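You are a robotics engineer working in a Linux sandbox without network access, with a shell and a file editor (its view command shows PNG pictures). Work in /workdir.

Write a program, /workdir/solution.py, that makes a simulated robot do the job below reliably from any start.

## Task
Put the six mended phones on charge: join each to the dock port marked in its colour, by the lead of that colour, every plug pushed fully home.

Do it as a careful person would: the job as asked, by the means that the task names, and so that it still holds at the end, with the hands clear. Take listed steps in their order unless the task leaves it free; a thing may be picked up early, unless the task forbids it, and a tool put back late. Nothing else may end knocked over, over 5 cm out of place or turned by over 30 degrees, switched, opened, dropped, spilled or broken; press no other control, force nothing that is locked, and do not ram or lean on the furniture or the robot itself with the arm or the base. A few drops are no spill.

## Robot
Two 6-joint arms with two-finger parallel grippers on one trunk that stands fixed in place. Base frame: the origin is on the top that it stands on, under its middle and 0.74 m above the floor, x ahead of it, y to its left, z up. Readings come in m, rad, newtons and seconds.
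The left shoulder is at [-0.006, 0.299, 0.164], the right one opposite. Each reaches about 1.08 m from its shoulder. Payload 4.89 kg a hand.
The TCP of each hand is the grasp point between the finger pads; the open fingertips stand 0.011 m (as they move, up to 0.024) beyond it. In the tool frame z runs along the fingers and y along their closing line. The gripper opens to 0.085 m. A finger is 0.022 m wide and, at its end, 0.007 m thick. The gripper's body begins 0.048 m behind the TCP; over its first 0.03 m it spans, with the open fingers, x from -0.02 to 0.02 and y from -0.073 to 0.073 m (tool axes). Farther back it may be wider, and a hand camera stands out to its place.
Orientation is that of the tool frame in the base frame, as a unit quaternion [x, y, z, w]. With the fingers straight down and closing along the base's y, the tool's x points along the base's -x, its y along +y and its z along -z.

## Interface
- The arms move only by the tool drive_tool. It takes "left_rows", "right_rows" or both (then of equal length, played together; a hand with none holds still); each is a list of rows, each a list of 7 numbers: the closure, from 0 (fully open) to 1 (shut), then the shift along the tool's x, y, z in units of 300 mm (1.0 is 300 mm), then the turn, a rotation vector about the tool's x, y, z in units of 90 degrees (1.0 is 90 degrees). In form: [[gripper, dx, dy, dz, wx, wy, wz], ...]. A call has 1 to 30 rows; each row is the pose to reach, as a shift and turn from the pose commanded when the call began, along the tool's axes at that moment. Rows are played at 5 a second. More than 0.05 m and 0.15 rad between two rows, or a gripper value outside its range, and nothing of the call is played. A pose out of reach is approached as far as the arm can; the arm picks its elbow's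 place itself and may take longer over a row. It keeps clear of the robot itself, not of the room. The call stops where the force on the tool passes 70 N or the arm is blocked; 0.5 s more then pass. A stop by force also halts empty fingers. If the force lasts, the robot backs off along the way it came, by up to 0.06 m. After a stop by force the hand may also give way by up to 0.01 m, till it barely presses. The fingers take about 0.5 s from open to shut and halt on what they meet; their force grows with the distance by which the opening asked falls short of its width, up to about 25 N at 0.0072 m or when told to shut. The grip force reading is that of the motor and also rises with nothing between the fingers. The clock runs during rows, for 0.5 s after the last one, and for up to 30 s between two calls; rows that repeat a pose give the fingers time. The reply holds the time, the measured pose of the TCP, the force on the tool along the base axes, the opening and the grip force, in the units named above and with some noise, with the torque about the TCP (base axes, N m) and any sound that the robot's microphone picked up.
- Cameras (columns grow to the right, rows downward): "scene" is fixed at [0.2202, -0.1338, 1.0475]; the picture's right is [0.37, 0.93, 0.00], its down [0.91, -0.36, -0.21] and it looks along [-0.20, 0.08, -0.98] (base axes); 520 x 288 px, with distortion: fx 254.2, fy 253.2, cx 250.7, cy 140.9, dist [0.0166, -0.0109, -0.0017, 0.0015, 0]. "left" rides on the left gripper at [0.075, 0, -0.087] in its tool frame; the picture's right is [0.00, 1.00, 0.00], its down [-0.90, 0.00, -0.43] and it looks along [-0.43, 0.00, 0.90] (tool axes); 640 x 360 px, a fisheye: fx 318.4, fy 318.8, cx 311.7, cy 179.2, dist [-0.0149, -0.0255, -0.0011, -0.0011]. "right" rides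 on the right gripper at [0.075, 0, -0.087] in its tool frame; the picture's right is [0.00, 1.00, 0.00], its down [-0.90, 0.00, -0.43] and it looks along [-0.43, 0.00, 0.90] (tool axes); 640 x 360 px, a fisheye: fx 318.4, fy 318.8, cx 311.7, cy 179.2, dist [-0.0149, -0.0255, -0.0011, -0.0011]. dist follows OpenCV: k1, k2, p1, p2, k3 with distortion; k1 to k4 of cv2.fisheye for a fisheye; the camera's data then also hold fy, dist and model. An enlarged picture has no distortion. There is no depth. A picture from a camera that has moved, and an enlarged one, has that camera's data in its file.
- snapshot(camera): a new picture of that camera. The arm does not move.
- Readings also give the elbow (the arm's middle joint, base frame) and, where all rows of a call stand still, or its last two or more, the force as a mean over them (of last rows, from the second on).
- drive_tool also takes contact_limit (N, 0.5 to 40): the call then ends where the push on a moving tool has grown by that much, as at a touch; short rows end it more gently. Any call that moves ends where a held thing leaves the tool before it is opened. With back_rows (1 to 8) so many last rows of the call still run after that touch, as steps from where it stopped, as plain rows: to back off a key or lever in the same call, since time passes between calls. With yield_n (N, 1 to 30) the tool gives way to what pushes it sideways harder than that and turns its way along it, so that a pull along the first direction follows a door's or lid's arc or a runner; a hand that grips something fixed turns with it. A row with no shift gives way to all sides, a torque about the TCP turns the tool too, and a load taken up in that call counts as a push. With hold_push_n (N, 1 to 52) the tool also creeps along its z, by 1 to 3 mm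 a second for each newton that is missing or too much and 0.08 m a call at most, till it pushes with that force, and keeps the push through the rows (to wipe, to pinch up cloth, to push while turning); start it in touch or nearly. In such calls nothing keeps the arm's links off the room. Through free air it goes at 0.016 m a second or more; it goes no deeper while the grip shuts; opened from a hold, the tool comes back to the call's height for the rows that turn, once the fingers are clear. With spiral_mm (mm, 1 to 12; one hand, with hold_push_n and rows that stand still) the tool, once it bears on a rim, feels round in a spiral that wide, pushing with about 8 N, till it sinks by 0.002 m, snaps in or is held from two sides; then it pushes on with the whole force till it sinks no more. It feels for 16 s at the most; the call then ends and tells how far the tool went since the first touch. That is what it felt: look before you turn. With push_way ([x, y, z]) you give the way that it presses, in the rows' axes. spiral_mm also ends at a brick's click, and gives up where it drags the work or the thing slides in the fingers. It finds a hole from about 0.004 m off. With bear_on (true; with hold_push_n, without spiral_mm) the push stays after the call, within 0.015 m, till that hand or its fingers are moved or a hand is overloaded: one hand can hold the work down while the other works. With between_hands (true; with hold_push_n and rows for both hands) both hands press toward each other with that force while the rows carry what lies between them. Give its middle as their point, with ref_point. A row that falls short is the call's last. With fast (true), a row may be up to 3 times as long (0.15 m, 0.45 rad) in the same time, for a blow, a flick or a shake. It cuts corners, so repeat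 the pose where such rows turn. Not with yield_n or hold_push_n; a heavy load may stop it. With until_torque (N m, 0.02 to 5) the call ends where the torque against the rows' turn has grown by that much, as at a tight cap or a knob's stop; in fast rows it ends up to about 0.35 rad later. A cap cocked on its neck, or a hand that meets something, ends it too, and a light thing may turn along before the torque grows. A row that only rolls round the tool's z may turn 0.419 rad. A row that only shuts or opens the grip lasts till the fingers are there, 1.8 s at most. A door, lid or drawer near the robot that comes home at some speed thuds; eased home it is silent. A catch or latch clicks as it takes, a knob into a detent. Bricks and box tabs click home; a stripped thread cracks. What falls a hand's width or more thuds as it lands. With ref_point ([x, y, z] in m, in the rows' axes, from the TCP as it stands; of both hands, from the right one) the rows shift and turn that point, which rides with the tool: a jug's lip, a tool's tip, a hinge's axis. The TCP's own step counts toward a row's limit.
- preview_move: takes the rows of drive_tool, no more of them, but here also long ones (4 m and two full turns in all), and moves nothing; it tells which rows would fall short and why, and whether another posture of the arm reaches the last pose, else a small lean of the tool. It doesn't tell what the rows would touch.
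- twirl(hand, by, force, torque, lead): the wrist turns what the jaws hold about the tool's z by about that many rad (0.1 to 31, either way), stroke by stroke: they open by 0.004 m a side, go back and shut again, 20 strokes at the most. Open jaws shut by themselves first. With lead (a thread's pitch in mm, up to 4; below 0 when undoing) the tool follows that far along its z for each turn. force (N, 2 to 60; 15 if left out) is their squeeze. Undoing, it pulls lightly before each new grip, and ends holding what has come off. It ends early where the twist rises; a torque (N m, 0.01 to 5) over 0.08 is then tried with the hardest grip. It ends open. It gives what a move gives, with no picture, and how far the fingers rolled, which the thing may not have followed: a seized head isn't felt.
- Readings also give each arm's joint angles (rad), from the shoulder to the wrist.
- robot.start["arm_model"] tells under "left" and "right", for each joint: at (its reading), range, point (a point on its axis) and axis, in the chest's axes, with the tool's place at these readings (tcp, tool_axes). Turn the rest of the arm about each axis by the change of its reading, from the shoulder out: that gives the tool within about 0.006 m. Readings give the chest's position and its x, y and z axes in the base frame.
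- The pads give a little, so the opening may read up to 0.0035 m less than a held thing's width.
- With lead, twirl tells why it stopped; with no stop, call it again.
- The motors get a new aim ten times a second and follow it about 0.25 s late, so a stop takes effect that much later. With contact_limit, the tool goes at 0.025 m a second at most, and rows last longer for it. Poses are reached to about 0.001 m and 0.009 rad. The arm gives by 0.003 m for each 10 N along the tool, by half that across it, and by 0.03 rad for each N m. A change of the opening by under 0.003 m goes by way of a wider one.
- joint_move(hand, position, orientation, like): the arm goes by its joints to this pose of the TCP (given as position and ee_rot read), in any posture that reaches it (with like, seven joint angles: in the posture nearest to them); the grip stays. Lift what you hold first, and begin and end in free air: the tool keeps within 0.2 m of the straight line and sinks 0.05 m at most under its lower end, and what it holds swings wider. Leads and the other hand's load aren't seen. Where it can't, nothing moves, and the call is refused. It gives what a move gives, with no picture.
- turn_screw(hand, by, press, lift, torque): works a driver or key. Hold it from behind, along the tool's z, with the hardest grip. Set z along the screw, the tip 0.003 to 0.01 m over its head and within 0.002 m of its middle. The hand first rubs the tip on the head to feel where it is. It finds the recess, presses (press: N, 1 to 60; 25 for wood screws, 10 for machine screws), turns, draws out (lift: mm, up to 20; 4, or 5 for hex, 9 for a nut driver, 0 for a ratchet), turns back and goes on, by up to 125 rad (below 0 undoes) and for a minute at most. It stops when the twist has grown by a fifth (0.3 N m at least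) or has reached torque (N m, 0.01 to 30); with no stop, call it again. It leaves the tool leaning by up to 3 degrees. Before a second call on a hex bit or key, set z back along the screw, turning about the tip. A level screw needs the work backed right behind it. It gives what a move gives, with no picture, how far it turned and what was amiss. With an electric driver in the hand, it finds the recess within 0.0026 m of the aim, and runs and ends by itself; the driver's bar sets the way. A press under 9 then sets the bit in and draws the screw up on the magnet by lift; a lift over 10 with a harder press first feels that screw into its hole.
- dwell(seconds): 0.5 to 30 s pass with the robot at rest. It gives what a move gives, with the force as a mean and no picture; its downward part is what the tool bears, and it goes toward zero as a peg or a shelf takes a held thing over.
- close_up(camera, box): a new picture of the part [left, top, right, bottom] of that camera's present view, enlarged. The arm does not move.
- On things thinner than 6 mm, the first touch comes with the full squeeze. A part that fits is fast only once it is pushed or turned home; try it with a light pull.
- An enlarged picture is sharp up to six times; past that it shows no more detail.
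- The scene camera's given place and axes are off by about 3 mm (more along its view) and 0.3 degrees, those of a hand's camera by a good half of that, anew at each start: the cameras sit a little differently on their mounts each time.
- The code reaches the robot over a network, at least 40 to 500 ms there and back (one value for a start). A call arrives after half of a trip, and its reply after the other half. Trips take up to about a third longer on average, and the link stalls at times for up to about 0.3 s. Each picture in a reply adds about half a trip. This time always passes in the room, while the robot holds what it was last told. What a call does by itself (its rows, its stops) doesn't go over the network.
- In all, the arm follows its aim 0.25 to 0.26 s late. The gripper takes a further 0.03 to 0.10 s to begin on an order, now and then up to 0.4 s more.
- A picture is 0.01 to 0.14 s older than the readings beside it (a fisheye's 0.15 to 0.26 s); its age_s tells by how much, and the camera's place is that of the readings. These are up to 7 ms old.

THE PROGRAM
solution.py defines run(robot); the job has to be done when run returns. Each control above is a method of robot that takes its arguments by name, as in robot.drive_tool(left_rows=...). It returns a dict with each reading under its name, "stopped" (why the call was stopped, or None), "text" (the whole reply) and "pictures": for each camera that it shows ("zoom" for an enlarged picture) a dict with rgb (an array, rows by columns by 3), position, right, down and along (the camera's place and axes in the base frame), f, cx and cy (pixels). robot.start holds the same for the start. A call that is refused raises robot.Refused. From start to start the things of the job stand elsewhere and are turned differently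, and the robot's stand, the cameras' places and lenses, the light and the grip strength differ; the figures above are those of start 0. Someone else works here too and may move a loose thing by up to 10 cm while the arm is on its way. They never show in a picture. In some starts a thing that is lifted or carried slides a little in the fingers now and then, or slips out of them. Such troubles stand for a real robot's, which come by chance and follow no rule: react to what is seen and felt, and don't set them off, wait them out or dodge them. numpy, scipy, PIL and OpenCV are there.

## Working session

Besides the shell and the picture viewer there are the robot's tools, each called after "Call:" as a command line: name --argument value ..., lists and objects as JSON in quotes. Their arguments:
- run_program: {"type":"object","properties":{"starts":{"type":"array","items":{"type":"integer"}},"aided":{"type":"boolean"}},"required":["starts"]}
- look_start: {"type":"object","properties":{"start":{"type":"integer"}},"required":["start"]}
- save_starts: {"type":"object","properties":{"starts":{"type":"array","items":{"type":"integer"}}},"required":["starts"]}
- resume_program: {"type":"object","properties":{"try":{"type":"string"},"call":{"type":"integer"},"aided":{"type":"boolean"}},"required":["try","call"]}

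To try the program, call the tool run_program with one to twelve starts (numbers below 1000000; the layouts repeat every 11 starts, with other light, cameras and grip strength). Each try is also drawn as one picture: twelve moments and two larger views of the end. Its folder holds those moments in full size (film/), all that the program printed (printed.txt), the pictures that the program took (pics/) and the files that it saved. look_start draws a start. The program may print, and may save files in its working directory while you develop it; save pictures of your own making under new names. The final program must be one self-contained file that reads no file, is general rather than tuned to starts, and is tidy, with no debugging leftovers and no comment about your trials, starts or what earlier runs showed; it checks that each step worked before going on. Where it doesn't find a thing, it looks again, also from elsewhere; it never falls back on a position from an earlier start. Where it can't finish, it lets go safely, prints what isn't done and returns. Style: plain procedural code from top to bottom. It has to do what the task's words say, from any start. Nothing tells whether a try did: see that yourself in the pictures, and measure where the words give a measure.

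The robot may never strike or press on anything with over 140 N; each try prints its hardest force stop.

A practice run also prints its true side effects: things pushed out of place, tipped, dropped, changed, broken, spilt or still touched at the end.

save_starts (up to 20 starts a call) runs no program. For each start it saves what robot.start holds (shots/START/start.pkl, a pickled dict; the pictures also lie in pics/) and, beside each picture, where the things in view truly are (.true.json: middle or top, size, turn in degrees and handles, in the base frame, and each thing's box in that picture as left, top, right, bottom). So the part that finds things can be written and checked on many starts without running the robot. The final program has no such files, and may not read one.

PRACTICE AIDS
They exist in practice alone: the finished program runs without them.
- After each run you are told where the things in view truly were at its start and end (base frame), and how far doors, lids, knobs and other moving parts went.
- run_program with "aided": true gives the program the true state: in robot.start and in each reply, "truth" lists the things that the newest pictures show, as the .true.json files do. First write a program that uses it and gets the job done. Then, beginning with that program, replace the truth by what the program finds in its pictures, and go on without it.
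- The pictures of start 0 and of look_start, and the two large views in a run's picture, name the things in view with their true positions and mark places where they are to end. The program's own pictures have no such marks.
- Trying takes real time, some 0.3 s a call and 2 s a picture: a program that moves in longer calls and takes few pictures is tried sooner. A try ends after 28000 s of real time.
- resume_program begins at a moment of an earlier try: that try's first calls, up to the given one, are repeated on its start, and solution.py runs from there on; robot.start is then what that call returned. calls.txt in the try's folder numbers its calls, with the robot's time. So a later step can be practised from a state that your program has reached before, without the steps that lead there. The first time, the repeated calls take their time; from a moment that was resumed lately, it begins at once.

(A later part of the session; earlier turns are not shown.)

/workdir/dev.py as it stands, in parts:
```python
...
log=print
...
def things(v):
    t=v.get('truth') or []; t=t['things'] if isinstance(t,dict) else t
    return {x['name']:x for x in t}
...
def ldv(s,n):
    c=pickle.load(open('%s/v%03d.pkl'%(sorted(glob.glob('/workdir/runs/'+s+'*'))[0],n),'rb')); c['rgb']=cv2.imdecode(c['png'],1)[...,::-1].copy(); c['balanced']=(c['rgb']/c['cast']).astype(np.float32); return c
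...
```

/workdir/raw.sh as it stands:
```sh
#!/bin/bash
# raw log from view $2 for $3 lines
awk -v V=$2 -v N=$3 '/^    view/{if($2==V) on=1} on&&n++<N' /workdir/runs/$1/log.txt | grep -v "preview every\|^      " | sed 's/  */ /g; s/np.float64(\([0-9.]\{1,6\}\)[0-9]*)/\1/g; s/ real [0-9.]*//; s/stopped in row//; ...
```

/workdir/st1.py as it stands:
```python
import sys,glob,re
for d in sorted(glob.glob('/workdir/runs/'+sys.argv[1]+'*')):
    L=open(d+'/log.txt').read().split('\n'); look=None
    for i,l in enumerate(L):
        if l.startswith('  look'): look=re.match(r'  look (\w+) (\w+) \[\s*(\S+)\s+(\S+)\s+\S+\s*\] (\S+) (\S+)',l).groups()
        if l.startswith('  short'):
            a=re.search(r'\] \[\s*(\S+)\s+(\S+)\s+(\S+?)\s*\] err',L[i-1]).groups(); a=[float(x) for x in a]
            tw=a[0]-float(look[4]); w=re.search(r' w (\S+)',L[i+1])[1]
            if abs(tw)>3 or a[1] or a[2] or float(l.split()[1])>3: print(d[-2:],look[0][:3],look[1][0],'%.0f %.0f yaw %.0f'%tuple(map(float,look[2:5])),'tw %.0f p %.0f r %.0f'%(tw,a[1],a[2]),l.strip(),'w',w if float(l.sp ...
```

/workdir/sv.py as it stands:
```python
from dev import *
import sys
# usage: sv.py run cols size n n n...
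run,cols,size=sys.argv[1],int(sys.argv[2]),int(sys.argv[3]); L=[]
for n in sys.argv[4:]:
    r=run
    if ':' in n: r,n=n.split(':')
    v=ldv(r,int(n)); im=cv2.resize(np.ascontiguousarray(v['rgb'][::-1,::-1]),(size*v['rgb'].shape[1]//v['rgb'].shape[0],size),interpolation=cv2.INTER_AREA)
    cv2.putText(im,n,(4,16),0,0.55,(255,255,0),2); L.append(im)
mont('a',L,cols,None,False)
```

Call:
run_program --starts '[34,35,36,37,38,39,40,41,42,43]' --aided true

```text
start 34: the program ran to its end; ended at 1360 s after 743 calls; force stops 0; side effects: none; picture: runs/025_start34/film.png
truly, at the start (base frame, m): red charging lead middle [0.017, 0.072, 0.002]; red small plug middle [0.102, 0.053, 0.004], turned -118.0 degrees; red large plug middle [0.081, 0.012, 0.005], turned -118.0 degrees; yellow charging lead middle [0.019, 0.234, 0.002]; yellow small plug middle [0.093, 0.281, 0.004], turned -73.0 degrees; yellow large plug middle [0.107, 0.237, 0.005], turned -73.0 degrees; green charging lead middle [0.109, -0.141, 0.002]; green small plug middle [0.194, -0.122, 0.004], turned -92.0 degrees; green large plug middle [0.193, -0.168, 0.005], turned -92.0 degrees; blue charging lead middle [0.113, 0.184, 0.002]; blue small plug middle [0.169, 0.251, 0.004], turned -55.0 degrees; blue large plug middle [0.196, 0.214, 0.005], turned -55.0 degrees; white charging lead middle [0.008, -0.215, 0.002]; white small plug middle [0.093, -0.195, 0.004], turned -92.0 degrees; white large plug middle [0.092, -0.241, 0.005], turned -92.0 degrees; purple charging lead middle [0.116, -0.002, 0.002]
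truly, at the end (base frame, m): red charging lead middle [0.133, 0.173, 0.029]; red small plug middle [0.208, 0.237, 0.07], turned -90.0 degrees; red large plug middle [0.208, 0.105, 0.029], turned -92.0 degrees; yellow charging lead middle [0.139, 0.168, 0.03]; yellow small plug middle [0.208, 0.148, 0.07], turned -89.0 degrees; yellow large plug middle [0.208, 0.192, 0.03], turned -90.0 degrees; green charging lead middle [0.128, 0.041, 0.032]; green small plug middle [0.208, 0.061, 0.07], turned -90.0 degrees; green large plug middle [0.208, 0.016, 0.031], turned -90.0 degrees; blue charging lead middle [0.133, -0.095, 0.032]; blue small plug middle [0.208, -0.028, 0.07], turned -90.0 degrees; blue large plug middle [0.208, -0.16, 0.031], turned -91.0 degrees; white charging lead middle [0.138, -0.098, 0.03]; white small plug middle [0.208, -0.116, 0.07], turned -90.0 degrees; white large plug middle [0.208, -0.072, 0.03], turned -90.0 degrees; purple charging lead middle [0.141, -0.258, 0.031]
All six phones are on charge.

start 35: the program ran to its end; ended at 1289 s after 754 calls; force stops 0; side effects: none; picture: runs/025_start35/film.png
truly, at the start (base frame, m): red charging lead middle [0.013, 0.066, 0.003]; red small plug middle [0.098, 0.089, 0.004], turned -91.0 degrees; red large plug middle [0.099, 0.042, 0.005], turned -91.0 degrees; yellow charging lead middle [-0.005, 0.19, 0.002]; yellow small plug middle [0.049, 0.259, 0.004], turned -53.0 degrees; yellow large plug middle [0.077, 0.222, 0.005], turned -53.0 degrees; green charging lead middle [0.088, -0.184, 0.002]; green small plug middle [0.158, -0.135, 0.004], turned -66.0 degrees; green large plug middle [0.177, -0.177, 0.005], turned -66.0 degrees; blue charging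 lead middle [0.104, 0.099, 0.002]; blue small plug middle [0.19, 0.083, 0.004], turned -115.0 degrees; blue large plug middle [0.171, 0.041, 0.005], turned -115.0 degrees; white charging lead middle [0.002, -0.27, 0.002]; white small plug middle [0.075, -0.223, 0.004], turned -72.0 degrees; white large plug middle [0.09, -0.267, 0.005], turned -72.0 degrees; purple charging lead middle [0.103, -0.065, 0.002]
truly, at the end (base frame, m): red charging lead middle [0.105, 0.133, 0.008]; red small plug middle [0.139, 0.231, 0.004], turned -41.0 degrees; red large plug middle [0.208, 0.104, 0.03], turned -90.0 degrees; yellow charging lead middle [0.136, 0.164, 0.028]; yellow small plug middle [0.207, 0.147, 0.069], turned -89.0 degrees; yellow large plug middle [0.208, 0.192, 0.031], turned -89.0 degrees; green charging lead middle [0.119, 0.038, 0.009]; green small plug middle [0.196, 0.076, 0.004], turned -77.0 degrees; green large plug middle [0.208, 0.016, 0.03], turned -90.0 degrees; blue charging lead middle [0.105, -0.136, 0.011]; blue small plug middle [0.138, -0.04, 0.004], turned -39.0 degrees; blue large plug middle [0.208, -0.16, 0.031], turned -90.0 degrees; white charging lead middle [0.136, -0.096, 0.029]; white small plug middle [0.208, -0.116, 0.069], turned -90.0 degrees; white large plug middle [0.209, -0.072, 0.03], turned -90.0 degrees; purple charging lead middle [0.117, -0.235, 0.007]
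Not pushed home: red small plug, green small plug, blue small plug, purple small plug

start 36: the program ran to its end; ended at 1283 s after 714 calls; force stops 0; side effects: none; picture: runs/025_start36/film.png
truly, at the start (base frame, m): red charging lead middle [0.071, 0.064, 0.002]; red small plug middle [0.158, 0.055, 0.004], turned -108.0 degrees; red large plug middle [0.144, 0.014, 0.005], turned -111.0 degrees; yellow charging lead middle [0.081, 0.241, 0.002]; yellow small plug middle [0.147, 0.298, 0.004], turned -65.0 degrees; yellow large plug middle [0.167, 0.257, 0.005], turned -65.0 degrees; green charging lead middle [0.041, -0.153, 0.002]; green small plug middle [0.127, -0.136, 0.004], turned -94.0 degrees; green large plug middle [0.124, -0.182, 0.005], turned -94.0 degrees; blue charging lead middle [0.079, 0.148, 0.002]; blue small plug middle [0.159, 0.195, 0.004], turned -70.0 degrees; blue large plug middle [0.161, 0.147, 0.005], turned -69.0 degrees; white charging lead middle [0.108, -0.268, 0.002]; white small plug middle [0.183, -0.223, 0.004], turned -74.0 degrees; white large plug middle [0.196, -0.267, 0.005], turned -74.0 degrees; purple charging lead middle [0.024, -0.067, 0.002]
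truly, at the end (base frame, m): red charging lead middle [0.132, 0.171, 0.031]; red small plug middle [0.208, 0.235, 0.069], turned -90.0 degrees; red large plug middle [0.208, 0.104, 0.03], turned -90.0 degrees; yellow charging lead middle [0.138, 0.168, 0.03]; yellow small plug middle [0.208, 0.148, 0.07], turned -89.0 degrees; yellow large plug middle [0.208, 0.192, 0.03], turned -90.0 degrees; green charging lead middle [0.128, 0.043, 0.032]; green small plug middle [0.208, 0.06, 0.07], turned -90.0 degrees; green large plug middle [0.208, 0.016, 0.03], turned -90.0 degrees; blue charging lead middle [0.132, -0.094, 0.032]; blue small plug middle [0.208, -0.028, 0.07], turned -90.0 degrees; blue large plug middle [0.208, -0.16, 0.031], turned -91.0 degrees; white charging lead middle [0.138, -0.097, 0.03]; white small plug middle [0.208, -0.117, 0.069], turned -90.0 degrees; white large plug middle [0.208, -0.072, 0.031], turned -90.0 degrees; purple charging lead middle [0.128, -0.22, 0.031]
All six phones are on charge.

start 37: the program ran to its end; ended at 1391 s after 811 calls; force stops 0; side effects: none; picture: runs/025_start37/film.png
truly, at the start (base frame, m): red charging lead middle [0.111, 0.072, 0.002]; red small plug middle [0.199, 0.064, 0.004], turned -110.0 degrees; red large plug middle [0.183, 0.021, 0.005], turned -110.0 degrees; yellow charging lead middle [0.106, 0.255, 0.002]; yellow small plug middle [0.174, 0.311, 0.004], turned -66.0 degrees; yellow large plug middle [0.193, 0.269, 0.005], turned -66.0 degrees; green charging lead middle [0.063, -0.117, 0.003]; green small plug middle [0.148, -0.136, 0.004], turned -118.0 degrees; green large plug middle [0.127, -0.177, 0.005], turned -118.0 degrees; blue charging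 lead middle [0.06, 0.149, 0.002]; blue small plug middle [0.126, 0.205, 0.004], turned -65.0 degrees; blue large plug middle [0.146, 0.163, 0.005], turned -65.0 degrees; white charging lead middle [0.115, -0.285, 0.002]; white small plug middle [0.197, -0.257, 0.004], turned -86.0 degrees; white large plug middle [0.2, -0.303, 0.005], turned -86.0 degrees; purple charging lead middle [0.064, -0.064, 0.003]
truly, at the end (base frame, m): red charging lead middle [0.131, 0.172, 0.037]; red small plug middle [0.208, 0.236, 0.07], turned -90.0 degrees; red large plug middle [0.208, 0.104, 0.03], turned -90.0 degrees; yellow charging lead middle [0.136, 0.17, 0.028]; yellow small plug middle [0.208, 0.148, 0.069], turned -90.0 degrees; yellow large plug middle [0.208, 0.192, 0.03], turned -90.0 degrees; green charging lead middle [0.129, 0.043, 0.029]; green small plug middle [0.208, 0.061, 0.07], turned -90.0 degrees; green large plug middle [0.208, 0.016, 0.03], turned -90.0 degrees; blue charging lead middle [0.133, -0.093, 0.029]; blue small plug middle [0.208, -0.028, 0.07], turned -90.0 degrees; blue large plug middle [0.208, -0.16, 0.031], turned -91.0 degrees; white charging lead middle [0.139, -0.098, 0.031]; white small plug middle [0.208, -0.116, 0.07], turned -89.0 degrees; white large plug middle [0.209, -0.072, 0.03], turned -90.0 degrees; purple charging lead middle [0.128, -0.22, 0.03]
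All six phones are on charge.

start 38: the program ran to its end; ended at 2171 s after 1255 calls; force stops 0; side effects: none; picture: runs/025_start38/film.png
truly, at the start (base frame, m): red charging lead middle [0.104, 0.004, 0.002]; red small plug middle [0.171, 0.06, 0.004], turned -65.0 degrees; red large plug middle [0.191, 0.018, 0.005], turned -65.0 degrees; yellow charging lead middle [-0.009, 0.278, 0.002]; yellow small plug middle [0.078, 0.263, 0.004], turned -115.0 degrees; yellow large plug middle [0.059, 0.221, 0.005], turned -115.0 degrees; green charging lead middle [-0.018, -0.126, 0.002]; green small plug middle [0.065, -0.1, 0.004], turned -88.0 degrees; green large plug middle [0.067, -0.146, 0.005], turned -88.0 degrees; blue charging lead middle [-0.013, 0.15, 0.002]; blue small plug middle [0.075, 0.145, 0.004], turned -108.0 degrees; blue large plug middle [0.06, 0.101, 0.005], turned -108.0 degrees; white charging lead middle [0.029, -0.266, 0.002]; white small plug middle [0.09, -0.203, 0.004], turned -59.0 degrees; white large plug middle [0.113, -0.243, 0.005], turned -59.0 degrees; purple charging lead middle [0.113, -0.079, 0.002]
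truly, at the end (base frame, m): red charging lead middle [0.109, 0.141, 0.008]; red small plug middle [0.152, 0.239, 0.004], turned -43.0 degrees; red large plug middle [0.208, 0.104, 0.03], turned -90.0 degrees; yellow charging lead middle [0.135, 0.163, 0.031]; yellow small plug middle [0.208, 0.148, 0.07], turned -90.0 degrees; yellow large plug middle [0.209, 0.192, 0.03], turned -90.0 degrees; green charging lead middle [0.12, 0.045, 0.015]; green small plug middle [0.191, 0.068, 0.011], turned -80.0 degrees; green large plug middle [0.209, 0.016, 0.03], turned -90.0 degrees; blue charging lead middle [0.107, -0.132, 0.008]; blue small plug middle [0.147, -0.038, 0.004], turned -44.0 degrees; blue large plug middle [0.208, -0.16, 0.029], turned -90.0 degrees; white charging lead middle [0.136, -0.099, 0.028]; white small plug middle [0.208, -0.116, 0.07], turned -90.0 degrees; white large plug middle [0.208, -0.072, 0.03], turned -90.0 degrees; purple charging lead middle [0.128, -0.219, 0.03]
Not pushed home: red small plug, green small plug, blue small plug

start 39: the program ran to its end; ended at 1467 s after 897 calls; force stops 0; side effects: none; picture: runs/025_start39/film.png
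truly, at the start (base frame, m): red charging lead middle [0.05, 0.071, 0.003]; red small plug middle [0.137, 0.064, 0.004], turned -111.0 degrees; red large plug middle [0.121, 0.021, 0.005], turned -109.0 degrees; yellow charging lead middle [0.032, 0.235, 0.003]; yellow small plug middle [0.119, 0.26, 0.004], turned -89.0 degrees; yellow large plug middle [0.115, 0.202, 0.005], turned -95.0 degrees; green charging lead middle [0.075, -0.101, 0.002]; green small plug middle [0.159, -0.127, 0.004], turned -123.0 degrees; green large plug middle [0.134, -0.166, 0.005], turned -122.0 degrees; blue charging lead middle [0.104, 0.194, 0.002]; blue small plug middle [0.181, 0.229, 0.004], turned -85.0 degrees; blue large plug middle [0.194, 0.182, 0.005], turned -83.0 degrees; white charging lead middle [0.06, -0.272, 0.002]; white small plug middle [0.137, -0.229, 0.004], turned -76.0 degrees; white large plug middle [0.148, -0.274, 0.005], turned -76.0 degrees; purple charging lead middle [0.111, 0.011, 0.002]
truly, at the end (base frame, m): red charging lead middle [0.131, 0.172, 0.036]; red small plug middle [0.208, 0.236, 0.07], turned -90.0 degrees; red large plug middle [0.208, 0.104, 0.03], turned -90.0 degrees; yellow charging lead middle [0.136, 0.17, 0.032]; yellow small plug middle [0.208, 0.148, 0.069], turned -90.0 degrees; yellow large plug middle [0.208, 0.192, 0.029], turned -90.0 degrees; green charging lead middle [0.127, 0.038, 0.03]; green small plug middle [0.208, 0.06, 0.07], turned -90.0 degrees; green large plug middle [0.205, 0.014, 0.029], turned -81.0 degrees; blue charging lead middle [0.146, -0.084, 0.018]; blue small plug middle [0.207, -0.027, 0.068], turned -92.0 degrees; blue large plug middle [0.208, -0.16, 0.03], turned -92.0 degrees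; white charging lead middle [0.126, -0.1, 0.025]; white small plug middle [0.208, -0.116, 0.069], turned -90.0 degrees; white large plug middle [0.167, -0.064, 0.008], turned -77.0 degrees; purple charging lead middle [0.129, -0.219, 0.029]
Not pushed home: white large plug

start 40: the program ran to its end; ended at 1152 s after 719 calls; force stops 0; side effects: none; picture: runs/025_start40/film.png
truly, at the start (base frame, m): red charging lead middle [0.104, 0.017, 0.002]; red small plug middle [0.185, 0.052, 0.004], turned -82.0 degrees; red large plug middle [0.192, 0.007, 0.005], turned -82.0 degrees; yellow charging lead middle [0.071, 0.283, 0.002]; yellow small plug middle [0.159, 0.285, 0.004], turned -103.0 degrees; yellow large plug middle [0.148, 0.241, 0.005], turned -103.0 degrees; green charging lead middle [-0.023, -0.086, 0.002]; green small plug middle [0.059, -0.054, 0.004], turned -84.0 degrees; green large plug middle [0.064, -0.1, 0.005], turned -84.0 degrees; blue charging lead middle [0.08, 0.178, 0.002]; blue small plug middle [0.166, 0.166, 0.004], turned -113.0 degrees; blue large plug middle [0.148, 0.123, 0.005], turned -113.0 degrees; white charging lead middle [0.054, -0.249, 0.002]; white small plug middle [0.137, -0.276, 0.004], turned -123.0 degrees; white large plug middle [0.112, -0.314, 0.005], turned -123.0 degrees; purple charging lead middle [0.117, -0.129, 0.002]
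truly, at the end (base frame, m): red charging lead middle [0.132, 0.172, 0.03]; red small plug middle [0.208, 0.236, 0.07], turned -90.0 degrees; red large plug middle [0.208, 0.104, 0.029], turned -91.0 degrees; yellow charging lead middle [0.137, 0.17, 0.03]; yellow small plug middle [0.208, 0.148, 0.069], turned -90.0 degrees; yellow large plug middle [0.208, 0.192, 0.031], turned -90.0 degrees; green charging lead middle [0.127, 0.04, 0.028]; green small plug middle [0.208, 0.06, 0.07], turned -90.0 degrees; green large plug middle [0.206, 0.015, 0.029], turned -88.0 degrees; blue charging lead middle [0.131, -0.097, 0.027]; blue small plug middle [0.204, -0.031, 0.068], turned -81.0 degrees; blue large plug middle [0.209, -0.16, 0.03], turned -90.0 degrees; white charging lead middle [0.138, -0.097, 0.028]; white small plug middle [0.208, -0.116, 0.071], turned -90.0 degrees; white large plug middle [0.205, -0.072, 0.03], turned -89.0 degrees; purple charging lead middle [0.134, -0.22, 0.032]
All six phones are on charge.

start 41: the program ran to its end; ended at 1941 s after 1012 calls; force stops 0; side effects: none; picture: runs/025_start41/film.png
truly, at the start (base frame, m): red charging lead middle [0.07, 0.057, 0.002]; red small plug middle [0.158, 0.06, 0.004], turned -103.0 degrees; red large plug middle [0.148, 0.015, 0.005], turned -103.0 degrees; yellow charging lead middle [0.013, 0.267, 0.002]; yellow small plug middle [0.096, 0.297, 0.004], turned -85.0 degrees; yellow large plug middle [0.1, 0.251, 0.005], turned -85.0 degrees; green charging lead middle [-0.011, -0.073, 0.003]; green small plug middle [0.076, -0.056, 0.004], turned -92.0 degrees; green large plug middle [0.07, -0.1, 0.005], turned -92.0 degrees; blue charging lead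 middle [0.026, 0.164, 0.002]; blue small plug middle [0.112, 0.18, 0.004], turned -95.0 degrees; blue large plug middle [0.108, 0.134, 0.005], turned -95.0 degrees; white charging lead middle [0.121, -0.241, 0.002]; white small plug middle [0.2, -0.278, 0.004], turned -130.0 degrees; white large plug middle [0.171, -0.313, 0.005], turned -130.0 degrees; purple charging lead middle [0.072, -0.06, 0.002]
truly, at the end (base frame, m): red charging lead middle [0.105, 0.133, 0.009]; red small plug middle [0.141, 0.229, 0.004], turned -45.0 degrees; red large plug middle [0.208, 0.104, 0.03], turned -90.0 degrees; yellow charging lead middle [0.136, 0.168, 0.029]; yellow small plug middle [0.208, 0.147, 0.069], turned -90.0 degrees; yellow large plug middle [0.208, 0.192, 0.03], turned -90.0 degrees; green charging lead middle [0.128, 0.042, 0.032]; green small plug middle [0.208, 0.06, 0.07], turned -90.0 degrees; green large plug middle [0.208, 0.016, 0.03], turned -90.0 degrees; blue charging lead middle [0.1, -0.126, 0.008]; blue small plug middle [0.111, -0.013, 0.004], turned -25.0 degrees; blue large plug middle [0.208, -0.159, 0.03], turned -91.0 degrees; white charging lead middle [0.125, -0.099, 0.016]; white small plug middle [0.152, -0.176, 0.011], turned -152.0 degrees; white large plug middle [0.209, -0.072, 0.03], turned -90.0 degrees; purple charging lead middle [0.129, -0.218, 0.029]
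Not pushed home: red small plug, blue small plug, white small plug

start 42: the program ran to its end; ended at 1131 s after 680 calls; force stops 0; side effects: none; picture: runs/025_start42/film.png
truly, at the start (base frame, m): red charging lead middle [0.024, 0.067, 0.002]; red small plug middle [0.112, 0.073, 0.004], turned -101.0 degrees; red large plug middle [0.103, 0.028, 0.005], turned -101.0 degrees; yellow charging lead middle [0.016, 0.239, 0.003]; yellow small plug middle [0.103, 0.267, 0.004], turned -86.0 degrees; yellow large plug middle [0.098, 0.211, 0.005], turned -92.0 degrees; green charging lead middle [0.084, -0.161, 0.002]; green small plug middle [0.17, -0.145, 0.004], turned -95.0 degrees; green large plug middle [0.166, -0.191, 0.005], turned -96.0 degrees; blue charging lead middle [0.105, 0.208, 0.002]; blue small plug middle [0.192, 0.201, 0.004], turned -110.0 degrees; blue large plug middle [0.177, 0.157, 0.005], turned -109.0 degrees; white charging lead middle [0.022, -0.216, 0.002]; white small plug middle [0.107, -0.235, 0.004], turned -118.0 degrees; white large plug middle [0.086, -0.276, 0.005], turned -118.0 degrees; purple charging lead middle [0.116, -0.088, 0.002]
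truly, at the end (base frame, m): red charging lead middle [0.103, 0.132, 0.009]; red small plug middle [0.138, 0.229, 0.005], turned -46.0 degrees; red large plug middle [0.207, 0.104, 0.029], turned -89.0 degrees; yellow charging lead middle [0.136, 0.171, 0.029]; yellow small plug middle [0.208, 0.148, 0.069], turned -90.0 degrees; yellow large plug middle [0.208, 0.192, 0.03], turned -90.0 degrees; green charging lead middle [0.128, 0.041, 0.031]; green small plug middle [0.208, 0.06, 0.07], turned -90.0 degrees; green large plug middle [0.208, 0.016, 0.03], turned -90.0 degrees; blue charging lead middle [0.132, -0.092, 0.033]; blue small plug middle [0.208, -0.028, 0.07], turned -90.0 degrees; blue large plug middle [0.208, -0.16, 0.031], turned -90.0 degrees; white charging lead middle [0.138, -0.093, 0.031]; white small plug middle [0.208, -0.116, 0.07], turned -90.0 degrees; white large plug middle [0.209, -0.072, 0.03], turned -90.0 degrees; purple charging lead middle [0.129, -0.219, 0.029]
Not pushed home: red small plug

start 43: the program ran to its end; ended at 1880 s after 950 calls; force stops 0; side effects: none; picture: runs/025_start43/film.png
truly, at the start (base frame, m): red charging lead middle [0.099, 0.058, 0.002]; red small plug middle [0.183, 0.084, 0.004], turned -88.0 degrees; red large plug middle [0.185, 0.038, 0.005], turned -88.0 degrees; yellow charging lead middle [-0.033, 0.185, 0.002]; yellow small plug middle [0.054, 0.198, 0.004], turned -96.0 degrees; yellow large plug middle [0.049, 0.152, 0.005], turned -96.0 degrees; green charging lead middle [0.03, -0.164, 0.003]; green small plug middle [0.115, -0.139, 0.004], turned -89.0 degrees; green large plug middle [0.113, -0.187, 0.005], turned -88.0 degrees; blue charging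 lead middle [0.108, 0.17, 0.003]; blue small plug middle [0.156, 0.238, 0.004], turned -53.0 degrees; blue large plug middle [0.184, 0.201, 0.005], turned -53.0 degrees; white charging lead middle [0.097, -0.276, 0.002]; white small plug middle [0.177, -0.241, 0.004], turned -81.0 degrees; white large plug middle [0.184, -0.287, 0.005], turned -81.0 degrees; purple charging lead middle [0.116, -0.187, 0.002]
truly, at the end (base frame, m): red charging lead middle [0.132, 0.172, 0.032]; red small plug middle [0.208, 0.236, 0.07], turned -90.0 degrees; red large plug middle [0.208, 0.104, 0.03], turned -91.0 degrees; yellow charging lead middle [0.137, 0.17, 0.031]; yellow small plug middle [0.208, 0.147, 0.069], turned -90.0 degrees; yellow large plug middle [0.208, 0.192, 0.03], turned -90.0 degrees; green charging lead middle [0.127, 0.031, 0.048]; green small plug middle [0.208, 0.061, 0.07], turned -90.0 degrees; green large plug middle [0.208, 0.016, 0.029], turned -90.0 degrees; blue charging lead middle [0.134, -0.093, 0.036]; blue small plug middle [0.208, -0.028, 0.069], turned -90.0 degrees; blue large plug middle [0.208, -0.159, 0.031], turned -91.0 degrees; white charging lead middle [0.138, -0.103, 0.026]; white small plug middle [0.205, -0.115, 0.068], turned -90.0 degrees; white large plug middle [0.208, -0.072, 0.031], turned -90.0 degrees; purple charging lead middle [0.128, -0.219, 0.03]
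All six phones are on charge.
```

```bash
cd /workdir; python fl.py 025 | sed 's/v[0-9]* tilt/t/; s/ s0\.[0-9]* c[0-9.]*)/)/g; s/short/sh/; s/ port / /; s/\(\[[-0-9. ]*\]\)/\1/g' | grep -v "scenario [01]$" | cut -c1-235 | awk '/^025/{on=($1~/3[58]|39|4[0-3]/)} on'
```

```text
025_start35 Lpl> Rbl> Rrl> Ryl Rrl Lgl! Rgl Lwl Lpl Rbl! Lbl! Lbl Lys! Lws Lps! Lgs! Rys Rgs! Rgs! t 1268.2 | Not pushed home: red small plug, green small plug, blue small plug, purple small plug
  F v41 | left green large | v44 (176,-178,25°) | sh -0.2 | t 90 | touch [0.3 0. -0.3] | p 11 - [0.5 0.2 -0.3] | p 8 - [0.5 0.7 -0.2] | p 18 - [0.8 0.5 0. ]
  D v62 | left purple large | v65 (343,375,5°) | sh 0.9 | t None | touch [0.7 -0.4 -0. ] | p 11 - [1.2 -0.3 -0.1] | p 8 - [1.8 -0.8 -7.1] | p 18 - [5.2 -0.3 -8.8] | p 25 snap [9.8 -0.5 -8. ]
  F v69 | right blue large | v72 (344,-417,5°) | sh 0.6 | t 84 | touch [0.1 0.1 -0.3] | p 11 - [0.5 0.1 -0.4] | p 8 - [0.8 4.6 9.3] | p 18 - [1.1 4.5 9.5]
  F v76 | left blue large | v79 (151,-159,-7°) | sh 4.5
  F v89 | left yellow small | v92 (157,131,-78°) | sh 0.2 | t 92 | touch [-0.2 -0.2 -0.6] | p 11 - [0.4 -0. -1.2] | p 8 - [5.6 0.8 -4.1] | p 18 - [6.1 0.8 -3.9] | p 25 - [6.7 0.8 -4. ]
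  F v103 | left purple small | v106 (185,-201,1°) | sh -0.0 | t None | touch [-1.1 -0.3 -0.2] | p 11 - [-0.4 0.1 -0.5] | p 8 - [4.4 1. -1.7] | p 18 - [5.2 0.9 -1.3] | p 25 - [5.7 0.8 -1.2]
  F v110 | left green small | v113 (191,72,7°) | sh -0.6 | t 92 | touch [-1.9 0.4 0.3] | p 11 - [-1.6 0.5 0.1] | p 8 - [4.2 5.3 -1.6] | p 18 - [4.9 5.2 -2.1] | p 25 - [7.5 5.3 -2.4]
  F v130 | right green small | v139 (197,77,13°) | sh 70.9
  F v142 | right green small | v145 (197,77,13°) | sh 71.1
025_start38 Lwl> Lpl Rbl> Ryl! Rrl Rgl Lwl Rbl Ryl Rgl! Rwl Lgl! Lgl! Rgl! Rgl! Lgl! Lgl! Lgs Lgs Lgs Lgs Ryl Rgl Rgl Rgs! Rws Rys Lps Lgs! Rgl Rgs! Lgs! Lgs! Rgs! t 2141.5 | Not pushed home: red small plug, green small plug, blue smal
  v0  note: scenario 3
  F v30 | right yellow large | v33 (58,222,-25°) | sh -0.3 | t 94 | touch [8.1 -0.3 -0.3] | p 11 - [11.9 -0.5 -0.1] | p 18 - [12.1 -0.5 -0.1] | p 25 - [12.2 -0.5 -0.2] | note: regrip | p 25 - [12.3 -0.7 0.1]
  D v65 | right yellow large | v68 (146,192,-1°) | sh 3.3 | t 88 | touch [-0.3 0.3 -0.3] | p 11 - [4.2 -0.1 -0.2] | p 18 snap [9.5 -0.2 -0.1]
  v69  sh 0.2
v69 ['heard: pop']
  v69  note: lever white pull {'snap', 'pop'}
  v69  note: lever green press {'snap', 'pop'}
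  v73  note: seat green large None
  v74  note: seat white large 0.0074199999999999995
  v78  note: lay anew yellow small ([182.0, 158.0, 4.0], -55, 0.0)
  F v78 | right green large port
  F v96 | left green large port
  F v111 | left green large port
  F v126 | right green large port
  v141  note: lay anew green large ([209.0, 14.0, 4.0], 10, 0.0)
  F v141 | right green large port
  F v156 | left green large port
  F v171 | left green large port
  D v186 | left green small | v187 (195,64,6°) | sh -0.3 | v187 ['heard: pop']
  D v205 | right yellow large | sh 0.9 | v205 ['heard: pop'] | t 94 | touch [-0.2 -1.6 -0.1] | p 11 - [4.7 -0.7 0. ] | p 18 snap [9.5 -0.6 0.5]
  v217  note: lay anew green small ([172.0, 86.0, 4.0], -31, 0.0)
  D v217 | right green large | sh 0.7 | v217 ['heard: pop'] | t 93 | touch [-0.8 0.5 -0.1] | p 11 - [4.3 -0.4 0.1] | p 18 snap [9.2 -0.5 0.5]
  F v222 | right green small | v225 (179,66,-49°) | sh -0.3
  F v253 | left green small | v256 (182,64,-33°) | sh 0.5 | t 75 | touch [3.1 -0.4 -1.2] | p 11 - [3.6 -0.1 -1.4] | p 8 - [4.9 3.5 4.1]
  v261  note: lay anew green small ([184.0, 65.0, 6.0], -33, 1.5707963267948966)
  D v261 | right green large | sh 0.3 | v261 ['heard: pop'] | t 96 | touch [-0.3 -0.5 -0.4] | p 11 - [4.3 -0.6 -0.1] | p 18 snap [9.5 -0.5 0.3]
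  F v266 | right green small | no reach 0
  F v272 | left green small | no reach 0
  F v278 | left green small | no reach 0
  F v284 | right green small | no reach 0
025_start39 Lwl> Lpl Rbl> Ryl Rrl Lgl Lwl Rbl Rys Rws Rgs Lps Lbs Rrs Rwl! Lwl! Lwl! Rwl! Rwl! Lwl! Lwl! Rwl! t 1402.5 | Not pushed home: white large plug
  v0  note: scenario 3
  D v30 | right yellow large | v33 (158,236,42°) | sh 0.8 | t 93 | touch [8.2 0. -1.4] | p 11 - [12.1 0.2 -1.4] | p 18 - [12.2 0.2 -1.5] | p 25 - [12.3 0.2 -1.5] | note: regrip | p 25 snap [12.3 0.5 0.4]
  v62  sh 0.5
  v62  note: lever white pull {'snap'}
  v62  note: lever green press {'snap'}
  D v93 | left blue small | v96 (135,-33,51°) | sh 0.4 | t 90 | touch [6.2 0.7 0.2] | p 11 - [11. -0.2 1. ] | p 18 - [11.2 -0.2 1.1] | p 25 - [11.3 -0.2 1.1] | note: regrip | p 25 snap [11.6 -0.5 0.5]
  v108  note: seat green large None
  v119  note: seat white large 0.004654999999999999
  F v119 | right white large | sh 0.1 | p 18 - [-6.8 -307.4 -38.8] | p 25 - [-6.5 -307.6 -38.7] | v119 ['heard: pop']
  F v122 | left white large | v125 (176,-54,15°) | sh 3.2
  F v128 | left white large | v131 (196,-60,-3°) | sh 0.5 | t 72 | touch [4.5 0.6 0. ] | p 11 - [5. 0.9 0.2] | p 8 - [8.1 -1.8 2.6] | p 18 - [9.3 -1.5 3.2] | p 25 - [10.8 -1.8 2.9]
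  F v135 | right white large | v138 (183,-60,-4°) | sh 0.2 | t 71 | touch [5. 0.4 -0.7] | p 11 - [5.6 -0.2 -0.4] | p 8 - [7.7 0. 1.9] | p 18 - [9.3 0.1 2.1] | p 25 - [10.2 -0.1 2. ]
  F v142 | right white large | v145 (174,-60,5°) | sh -0.1 | t 73 | touch [4.1 0.1 -0.1] | p 11 - [5. 0.1 0.2] | p 8 - [7.9 0.2 2.8] | p 18 - [8.5 -0. 3. ] | p 25 - [9.1 0.2 3.1]
  F v149 | left white large | v152 (173,-60,7°) | sh 0.2 | t 72 | touch [-2.2 -0.4 -0.3] | p 11 - [0.1 -0.3 0.7] | p 18 - [1.2 -0.9 0.2] | p 25 - [1.7 -0.5 0.2]
  F v156 | left white large | v159 (173,-62,7°) | sh -0.2 | t 73 | touch [-0.9 0.3 -0.4] | p 11 - [-0.3 -0.2 -0. ] | p 8 - [5.7 -1.4 -3.6] | p 18 - [6.3 -1.3 -3.7] | p 25 - [6.6 -1.4 -3.7]
  F v163 | right white large | v166 (168,-62,10°) | sh 0.7 | t 73 | touch [4.8 0.8 2.2] | p 11 - [6.6 0.5 2.4] | p 18 - [7.8 0.2 2.3] | p 25 - [9.3 0.3 2.2]
025_start40 Lpl> Rbl> Ryl! Rrl Rgl Ryl Lwl! Lwl! Lws Lpl Rwl Rbl Rws Rys Rgs Lps Lbs Rrs t 1104.2 | All six phones are on charge.
  v0  note: scenario 3
  F v23 | right yellow large | v26 (148,240,-14°) | sh -0.0 | t 90 | touch [8.9 0.6 -0.4] | p 11 - [11.6 0.1 -0.1] | p 18 - [11.8 0.2 -0.2] | p 25 - [11.9 0.2 -0.3]
  F v51 | left white large | no reach 9
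  F v56 | left white large | no reach 9
  v83  sh -0.3
  v83  note: lever white pull {'snap'}
  v83  note: lever green press {'snap'}
  D v114 | left blue small | v117 (138,-34,50°) | sh 0.9 | t 90 | touch [6.3 -0.6 -0.5] | p 11 - [11.6 -0.2 0.4] | p 18 - [11.7 -0.2 0.4] | p 25 - [11.9 -0.1 0.5] | note: regrip | p 25 snap [12.1 -0.6 0.7]
  v129  note: seat blue small None
025_start41 Lpl> Rbl> Ryl Rrl Rgl! Lgl Lwl! Lws Lpl Rwl Rbl Rws! Rgs! Rys Lps Lws! Lgs Lws! Rwl Rwl Rwl Rrs! Rbs! Lws! Lws! Rws! t 1910.8 | Not pushed home: red small plug, blue small plug, white small plug
  F v37 | right green large | v40 (82,-104,-63°) | sh 0.6 | t 90 | touch [-0.6 -0.3 0.1] | p 11 - [-0.3 -0.1 0. ] | p 8 - [-0.4 0.7 -1.1] | p 18 - [0. 0.6 -1.1]
  F v52 | left white large | no reach 8
  F v83 | right white small | v86 (155,-124,-84°) | sh 0.1 | t 82 | touch [0.6 0. 0.2] | p 11 - [1.6 0.4 -0.7] | p 8 - [6.5 1.4 -3.3] | p 18 - [7. 1.4 -3. ] | p 25 - [9.8 1. -4.7] | note: regrip | p 25 - [6.9 1.1 -4.2]
  F v90 | right green small | v93 (188,74,9°) | sh 0.2 | t 90 | touch [2.1 -0.7 -0.5] | p 11 - [2.4 -0.4 0.2] | p 8 - [2.3 -1.1 -0.5] | p 18 - [2.7 -1.4 -0.8]
  F v111 | left white small | v114 (165,-130,-69°) | sh 0.3 | t 67 | touch [5.8 -0.1 0.1] | p 11 - [6.1 0.4 -0.4] | p 8 - [9.6 0. -2.5] | p 18 - [10.3 0.2 -3.5] | p 25 - [10.9 0.4 -4.2] | note: regrip | p 25 - [11.5 0.4 -3. ]
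  F v126 | left white small | v135 (179,-132,-43°) | sh -0.4 | t 59 | touch [6.4 -1. 0.1] | p 11 - [19.1 -0.8 0. ] | p 18 - [19.7 0.1 -0.5] | p 25 - [23.4 0.1 0. ] | note: regrip
  v140  note: lay anew white small None
  D v140 | right white large | sh 0.3 | v140 ['heard: pop'] | t 90 | touch [-0.4 -0.4 0. ] | p 11 - [4.7 0.2 0.1] | p 18 snap [9.1 -0.3 0.2]
  v145  note: lay anew white small None
  D v145 | right white large | sh 0.1 | v145 ['heard: pop'] | t 90 | touch [2.7 -0.2 0. ] | p 11 - [4.6 0. 0.2] | p 18 snap [9.3 0. 0.3]
  v150  note: lay anew white small None
  D v150 | right white large | sh 0.6 | v150 ['heard: pop'] | t 90 | touch [2.7 0. -0.5] | p 11 - [5.2 -0.2 -0.3] | p 18 snap [9.5 -0.1 -0.3]
  F v155 | right red small | v158 (142,230,49°) | sh 0.1 | t 90 | touch [1. -0.2 -0.3] | p 11 - [1.5 -0.4 -0.2] | p 8 - [6.8 -0.2 -3.3] | p 18 - [7.1 -0. -2.9] | p 25 - [8.4 0.2 -3. ]
  F v163 | right blue small | v166 (109,-11,68°) | sh -0.0 | t 90 | touch [0.4 0.1 -0.1] | p 11 - [0.9 0.2 -0.5] | p 8 - [6.4 0.1 -1.4] | p 18 - [6.9 -0.2 -1.2] | p 25 - [7.9 -0.4 -1.2]
  F v171 | left white small | v180 (151,-178,-56°) | v181 (152,-177,-65°) | v182 (153,-180,-53°) | v183 (153,-177,-67°)
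  F v187 | left white small | v190 (152,-178,-56°) | v191 (153,-177,-65°) | v192 (153,-180,-53°) | v193 (153,-177,-66°)
  F v197 | right white small | no reach 1
025_start42 Lpl> Rbl> Ryl Rrl Lgl Lwl Lpl Rbl Rys Rws Rgs! Lps Lgs Lbs Rrs! Rrl! Lrl! Lrl! Rrl! Rrl! Lrl! Lrl! t 1126.0 | Not pushed home: red small plug
  v0  note: scenario 2
  v62  note: lever red press {'snap'}
  F v79 | right green small | v82 (191,64,4°) | sh -0.1 | t 90 | touch [6.8 -0.2 0.2] | p 11 - [10. -0.3 0.2] | p 18 - [10.1 -0.3 0.3] | p 25 - [10.3 -0.4 0.3] | note: regrip | p 25 - [10.5 0.1 1.8]
  F v107 | right red small | v110 (137,227,52°) | sh 0.1 | t 86 | touch [7.5 0.3 0.4] | p 11 - [11.2 0.5 0.2] | p 18 - [11.4 0.5 0.2] | p 25 - [11.5 0.6 0.2] | note: regrip | p 25 - [11.7 0.7 0.7]
  v115  note: lay anew red small None
  F v115 | right red large | no reach 0
  F v118 | left red large | no reach 0
  F v121 | left red large | no reach 0
  F v124 | right red large | no reach 0
  F v127 | right red large | no reach 0
  F v130 | left red large | no reach 0
  F v133 | left red large | no reach 0
025_start43 Lwl> Rbl> Ryl Rrl! Lrl Lgl! Lpl Lwl Rbl Rgl! Rgl! Lgl! Lgl! Rgl Rys Rws! Rgs Lps Lws Lbs! Rbs Rrs! Rrs t 1864.6 | All six phones are on charge.
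  F v30 | right red large | v33 (185,38,2°) | sh 0.3 | t 94 | touch [1.7 0.2 1.2] | p 11 - [2.2 -0.1 0.9] | p 8 - [1.9 -0.1 1.9] | p 18 - [2.3 -0.3 2.2]
  F v44 | left green large | v47 (114,-187,2°) | sh 0.7 | t 113 | touch [1.5 0.5 -0.2] | p 11 - [1.8 0.6 -0.5] | p 8 - [5.3 1.2 -3.8] | p 18 - [7.6 1.9 -4.6] | p 25 - [9.2 2.2 -4.9]
  F v73 | right green large | v76 (160,12,-5°) | sh 0.3 | t 113 | touch [3.8 -0.4 0.1] | p 11 - [4.1 -0.6 -0.3] | p 8 - [9.3 -0.5 -3.9] | p 18 - [11.6 -0.3 -5.2] | p 25 - [11.8 -0.3 -5. ]
  F v81 | right green large | v84 (165,8,-14°) | sh -0.3 | t 110 | touch [4.3 -0.8 0.2] | p 11 - [4.9 -0.8 0. ] | p 8 - [7.9 -1.7 -0.7] | p 18 - [11.7 -2.6 -3.6] | p 25 - [12.4 -2.9 -3.4] | note: regrip | p 25 - [12. -1.2 -2.8]
  F v88 | left green large | v91 (161,-1,-37°) | sh 0.5 | t 118 | touch [4.6 0.2 -0.2] | p 11 - [4.9 0.4 -0.3] | p 8 - [4.9 0.5 0.4] | p 18 - [5.4 -0.1 0.6]
  v95  note: lay anew green large ([161.0, 0.0, 4.0], -32, 0.0)
  F v95 | left green large | v98 (164,-2,-34°) | sh 0.7 | t 118 | touch [4.2 -0.4 0.2] | p 11 - [4.5 -0.3 -0.2] | p 8 - [4.6 -0. -0. ] | p 18 - [5. -0.6 -0.2]
  F v116 | right white small | v119 (159,-128,-78°) | sh -0.3 | t 90 | touch [1.5 -0.1 -0.4] | p 11 - [2. -0.5 -0.6] | p 8 - [7.3 0. -3.6] | p 18 - [7.8 0.1 -3.4] | p 25 - [8. 0. -3.3]
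  D v137 | left white small | v140 (169,-132,-66°) | sh 0.3 | t 68 | touch [4.1 -0.2 -0.7] | p 11 - [4.6 -0. -0.8] | p 8 - [6. 1.1 2.9] | p 18 - [7.9 0.1 2.4] | p 25 snap [9.8 0.1 2. ]
  F v144 | left blue small | v147 (139,-39,49°) | sh 0.6 | t 90 | touch [0. 0.1 -0.3] | p 11 - [0.5 0.4 -0.6] | p 8 - [5.8 0.3 -0.9] | p 18 - [6.3 0.3 -0.6] | p 25 - [6.5 0.3 -0.6]
  F v166 | right red small | v169 (144,231,47°) | sh 0.5 | t 90 | touch [0.9 -0.2 -0.1] | p 11 - [1.5 -0.3 -0.7] | p 8 - [7. -0.5 -3.7] | p 18 - [7.3 -0.3 -3.6] | p 25 - [7.6 -0.1 -3.5]
```

```bash
cd /workdir && python st1.py 025_start43 | cut -c1-100; python st1.py 025_start39 | tail -8; python st1.py 025_start41 | tail -7; ./raw.sh 025_start36 27 9 200;  ./raw.sh 025_start38 78 40 200 | grep -v "^ lead\|^ view\|^blocked\|^ [lr] \[0\.[12].* 0\.[13]" | head -20; python sv.py 025_start43 6 250 47 48 76 77 98 99 140 141 025_start41:114 025_start41:115 025_start38:73 025_start38:141 025_start35:139 025_start35:120 025_start41:181 025_start42:113 025_start40:129 025_start39:108
```

```text
43 blu l 184 201 yaw 37 tw -17 p 0 r 0 short 0.4 w 0.0161
43 pur l 197 -155 yaw 36 tw -17 p -9 r 0 short -0.4 w 0.0159
43 yel s 163 138 yaw -74 tw 25 p 0 r 0 short 1.2 w 0.0121
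43 whi s 159 -128 yaw -78 tw -8 p 0 r 0 short -0.3 w 0.0121
43 pur s 182 -190 yaw 8 tw 9 p 0 r 0 short 0.6 w 0.0122
43 whi s 169 -132 yaw -66 tw 26 p 0 r 0 short 0.3 w 0.0119
39 red s 139 230 yaw 51 tw -51 p -26 r 0 short 0.1 w 0.0166
39 whi l 176 -54 yaw 15 tw -9 p 0 r 0 short 3.2 w 0.0090
39 whi l 196 -60 yaw -3 tw 0 p -17 r 0 short 0.5 w 0.0157
39 whi l 183 -60 yaw -4 tw 0 p -9 r 0 short 0.2 w 0.0166
39 whi l 174 -60 yaw 5 tw -0 p -9 r 0 short -0.1 w 0.0161
39 whi l 173 -60 yaw 7 tw -0 p -9 r 0 short 0.2 w 0.0163
39 whi l 173 -62 yaw 7 tw 0 p -9 r 0 short -0.2 w 0.0160
39 whi l 168 -62 yaw 10 tw -0 p -9 r 0 short 0.7 w 0.0159
41 yel s 163 140 yaw -75 tw 26 p 0 r 0 short 0.3 w 0.0121
41 whi s 165 -130 yaw -69 tw 26 p 0 r 0 short 0.3 w 0.0121
41 gre s 188 76 yaw 15 tw 0 p -9 r 0 short -0.1 w 0.0123
41 whi s 179 -132 yaw -43 tw 9 p -9 r 0 short -0.4 w 0.0117
41 whi s 179 -132 yaw -43 tw 43 p 0 r 0 short 0.3 w 0.0160
41 whi s 179 -132 yaw -43 tw 43 p 0 r 0 short 0.1 w 0.0159
41 whi s 179 -132 yaw -43 tw 43 p 0 r 0 short 0.6 w 0.0160
 view 27
 grip [([0.191, 0.192, 0.033], -90.0, 90)]
 r [0.202 0.1922 0.0521] [0. 0. 0.] err [-7.9 -0.8 -1.6] F [-1.7, -0.1, -2.4] w 0.0160 t 232.2  10 (right hand): TOUCH
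 touch [ 1.1 -0.8 -1.6]
 r [0.1941 0.1922 0.0522] [0. 0. 0.] err [ 3.9 -0.5 -1.5] F [-10.7, -0.3, -2.6] w 0.0160 t 234.3 
 pushed 11 False [ 5. -0.5 -1.4]
 r [0.198 0.1917 0.0507] [ 0. 1. -0.] err [ 4.9 0.1 -0.1] F [-17.4, 0.7, -4.2] w 0.0160 t 236.3 ['heard: snap']
 pushed 18 True [ 9.9 -0.4 -1.5]
 r [0.2029 0.1918 0.0506] [ 0. 1. -0.] err [ 0. 0. -0.1] F [-0.7, 1.1, 0.1] w 0.0261 t 238.4 
 note: lay anew yellow small ([182.0, 158.0, 4.0], -55, 0.0)
STEP ('right', 'green', 'large', 'port') lost [] t 760.8
 rim 0.63
 r [ 0.1909 -0.0243 0.1175] [ 0. -15. 24.] err [-0.8 -0.2 -0.6] F [0.9, 0.7, -0.1] w 0.0502 t 768.9 
 rim 0.59
 rim 0.45
 rim 0.52
 rim 0.61
 rim 0.62
 r [ 0.1909 -0.0243 0.1175] [ 0. -15. 24.] err [ 1.9 -0.2 0.6] F [0.1, 0.2, -0.4] w 0.0502 t 788.6 
 rim 0.55
 rim 0.43
```

View /workdir/v/a.png

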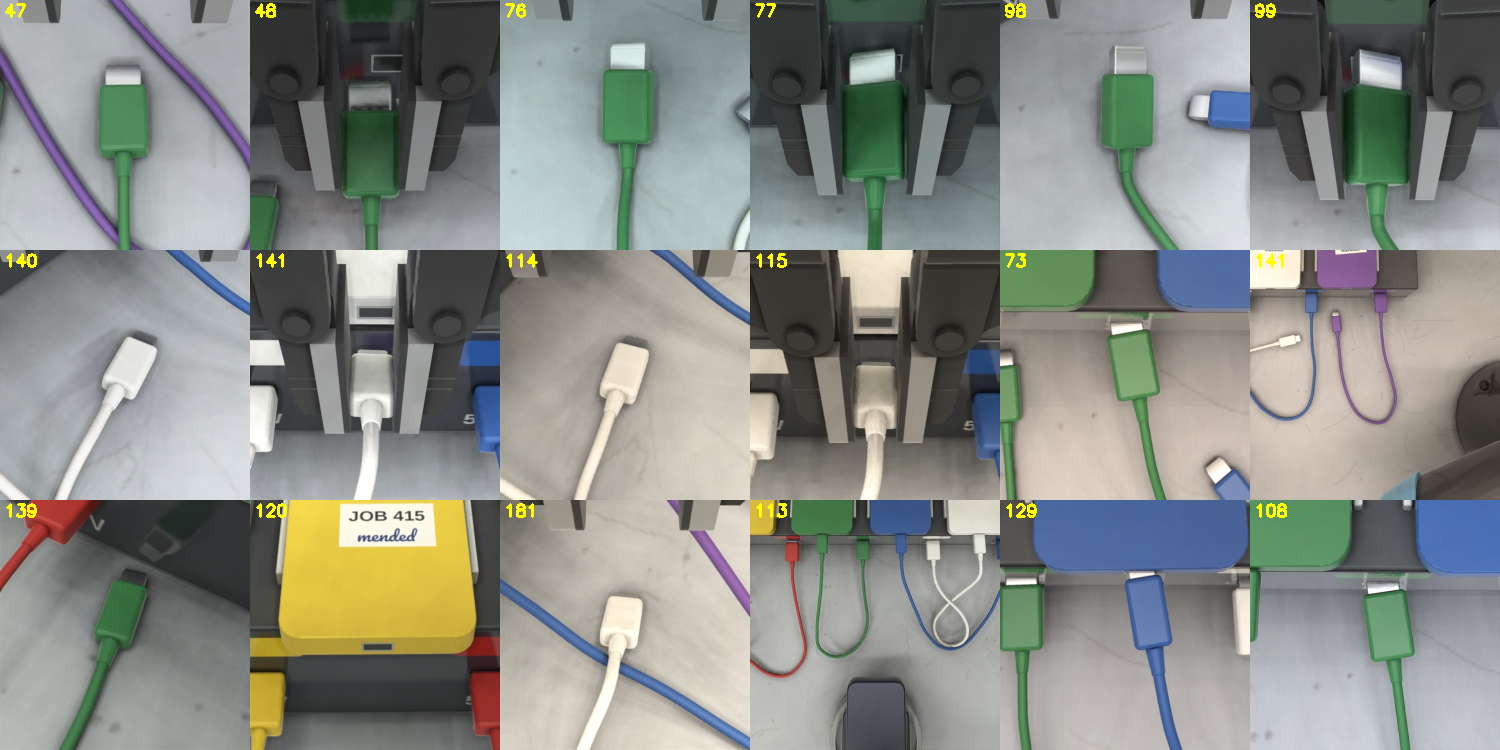

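```bash
cd /workdir && grep -n -A26 "^def fit_held" src_018/*.py | cut -d- -f3- | head -50; cat > mk_held.py <<'E'
from dev import *
import re
D=[]
for d in sorted(glob.glob('runs/02[345]*')):
    L=open(d+'/log.txt').read().split('\n'); 
    for i,l in enumerate(L):
        if l.startswith('STEP') and 'None' not in l: step=re.findall(r"'(\w+)'",l)
        if l.startswith('    view'): v=int(l.split()[1])
        if l.startswith('  short'):
            a=re.search(r'\[\s*(\S+)\s+(\S+)\s+(\S+?)\s*\] \[\s*(\S+)\s+(\S+)\s+(\S+?)\s*\] err',L[i-1]).groups(); gp=float(a[4]); short=float(l.split()[1])
        if l.startswith('  grip'):
            m=re.search(r'\(\[(.*?)\], (\S+), (\S+)\)\]',l)
            t=[x for x in L[i:i+4] if x.startswith('  touch')]
            D.append(dict(run=d[5:],v=v,hand=step[0],colour=step[1],kind=step[2],gp=gp,short=short,centre=m and np.array(eval(m[1])),tilt=m and float(m[3]),touch=t and t[0][8:]))
pickle.dump(D,open('held.pkl','wb')); print(len(D), sum(d['centre'] is not None for d in D))
print(np.histogram([d['tilt'] for d in D if d['tilt']],bins=[50,70,78,83,87,93,97,103,110,130]))
v=ldv(D[5]['run'],D[5]['v']); print(v['rgb'].shape,v['f'],[ (k,x) for k,x in things(v).items()][:3], list(things(v)))
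E
python mk_held.py
```

```text
453 382
(array([  3,  11,   8,  46, 270,  26,  12,   1,   5]), array([ 50,  70,  78,  83,  87,  93,  97, 103, 110, 130]))
(640, 640, 3) 1232.8 [('red charging lead', {'name': 'red charging lead', 'centre': [0.104, 0.14, 0.011], 'corners': [[0.058, 0.146, 0.004], [0.08, 0.101, 0.004], [0.19, 0.104, 0.031], [0.131, 0.224, 0.007]], 'top_z': 0.031}), ('red small plug', {'name': 'red small plug', 'centre': [0.144, 0.233, 0.005], 'size': [0.012, 0.007, 0.036], 'yaw': -54.0, 'tilt': 83, 'foot_top_z': [-0.001, 0.011]}), ('red large plug', {'name': 'red large plug', 'centre': [0.208, 0.104, 0.031], 'size': [0.016, 0.009, 0.041], 'yaw': -90.0, 'tilt': 88, 'foot_top_z': [0.025, 0.036]})] ['red charging lead', 'red small plug', 'red large plug', 'yellow charging lead', 'yellow small plug', 'yellow large plug', 'green charging lead', 'green small plug', 'green large plug', 'blue charging lead', 'blue small plug', 'blue large plug', 'white charging lead', 'white small plug', 'white large plug', 'purple charging lead']
```

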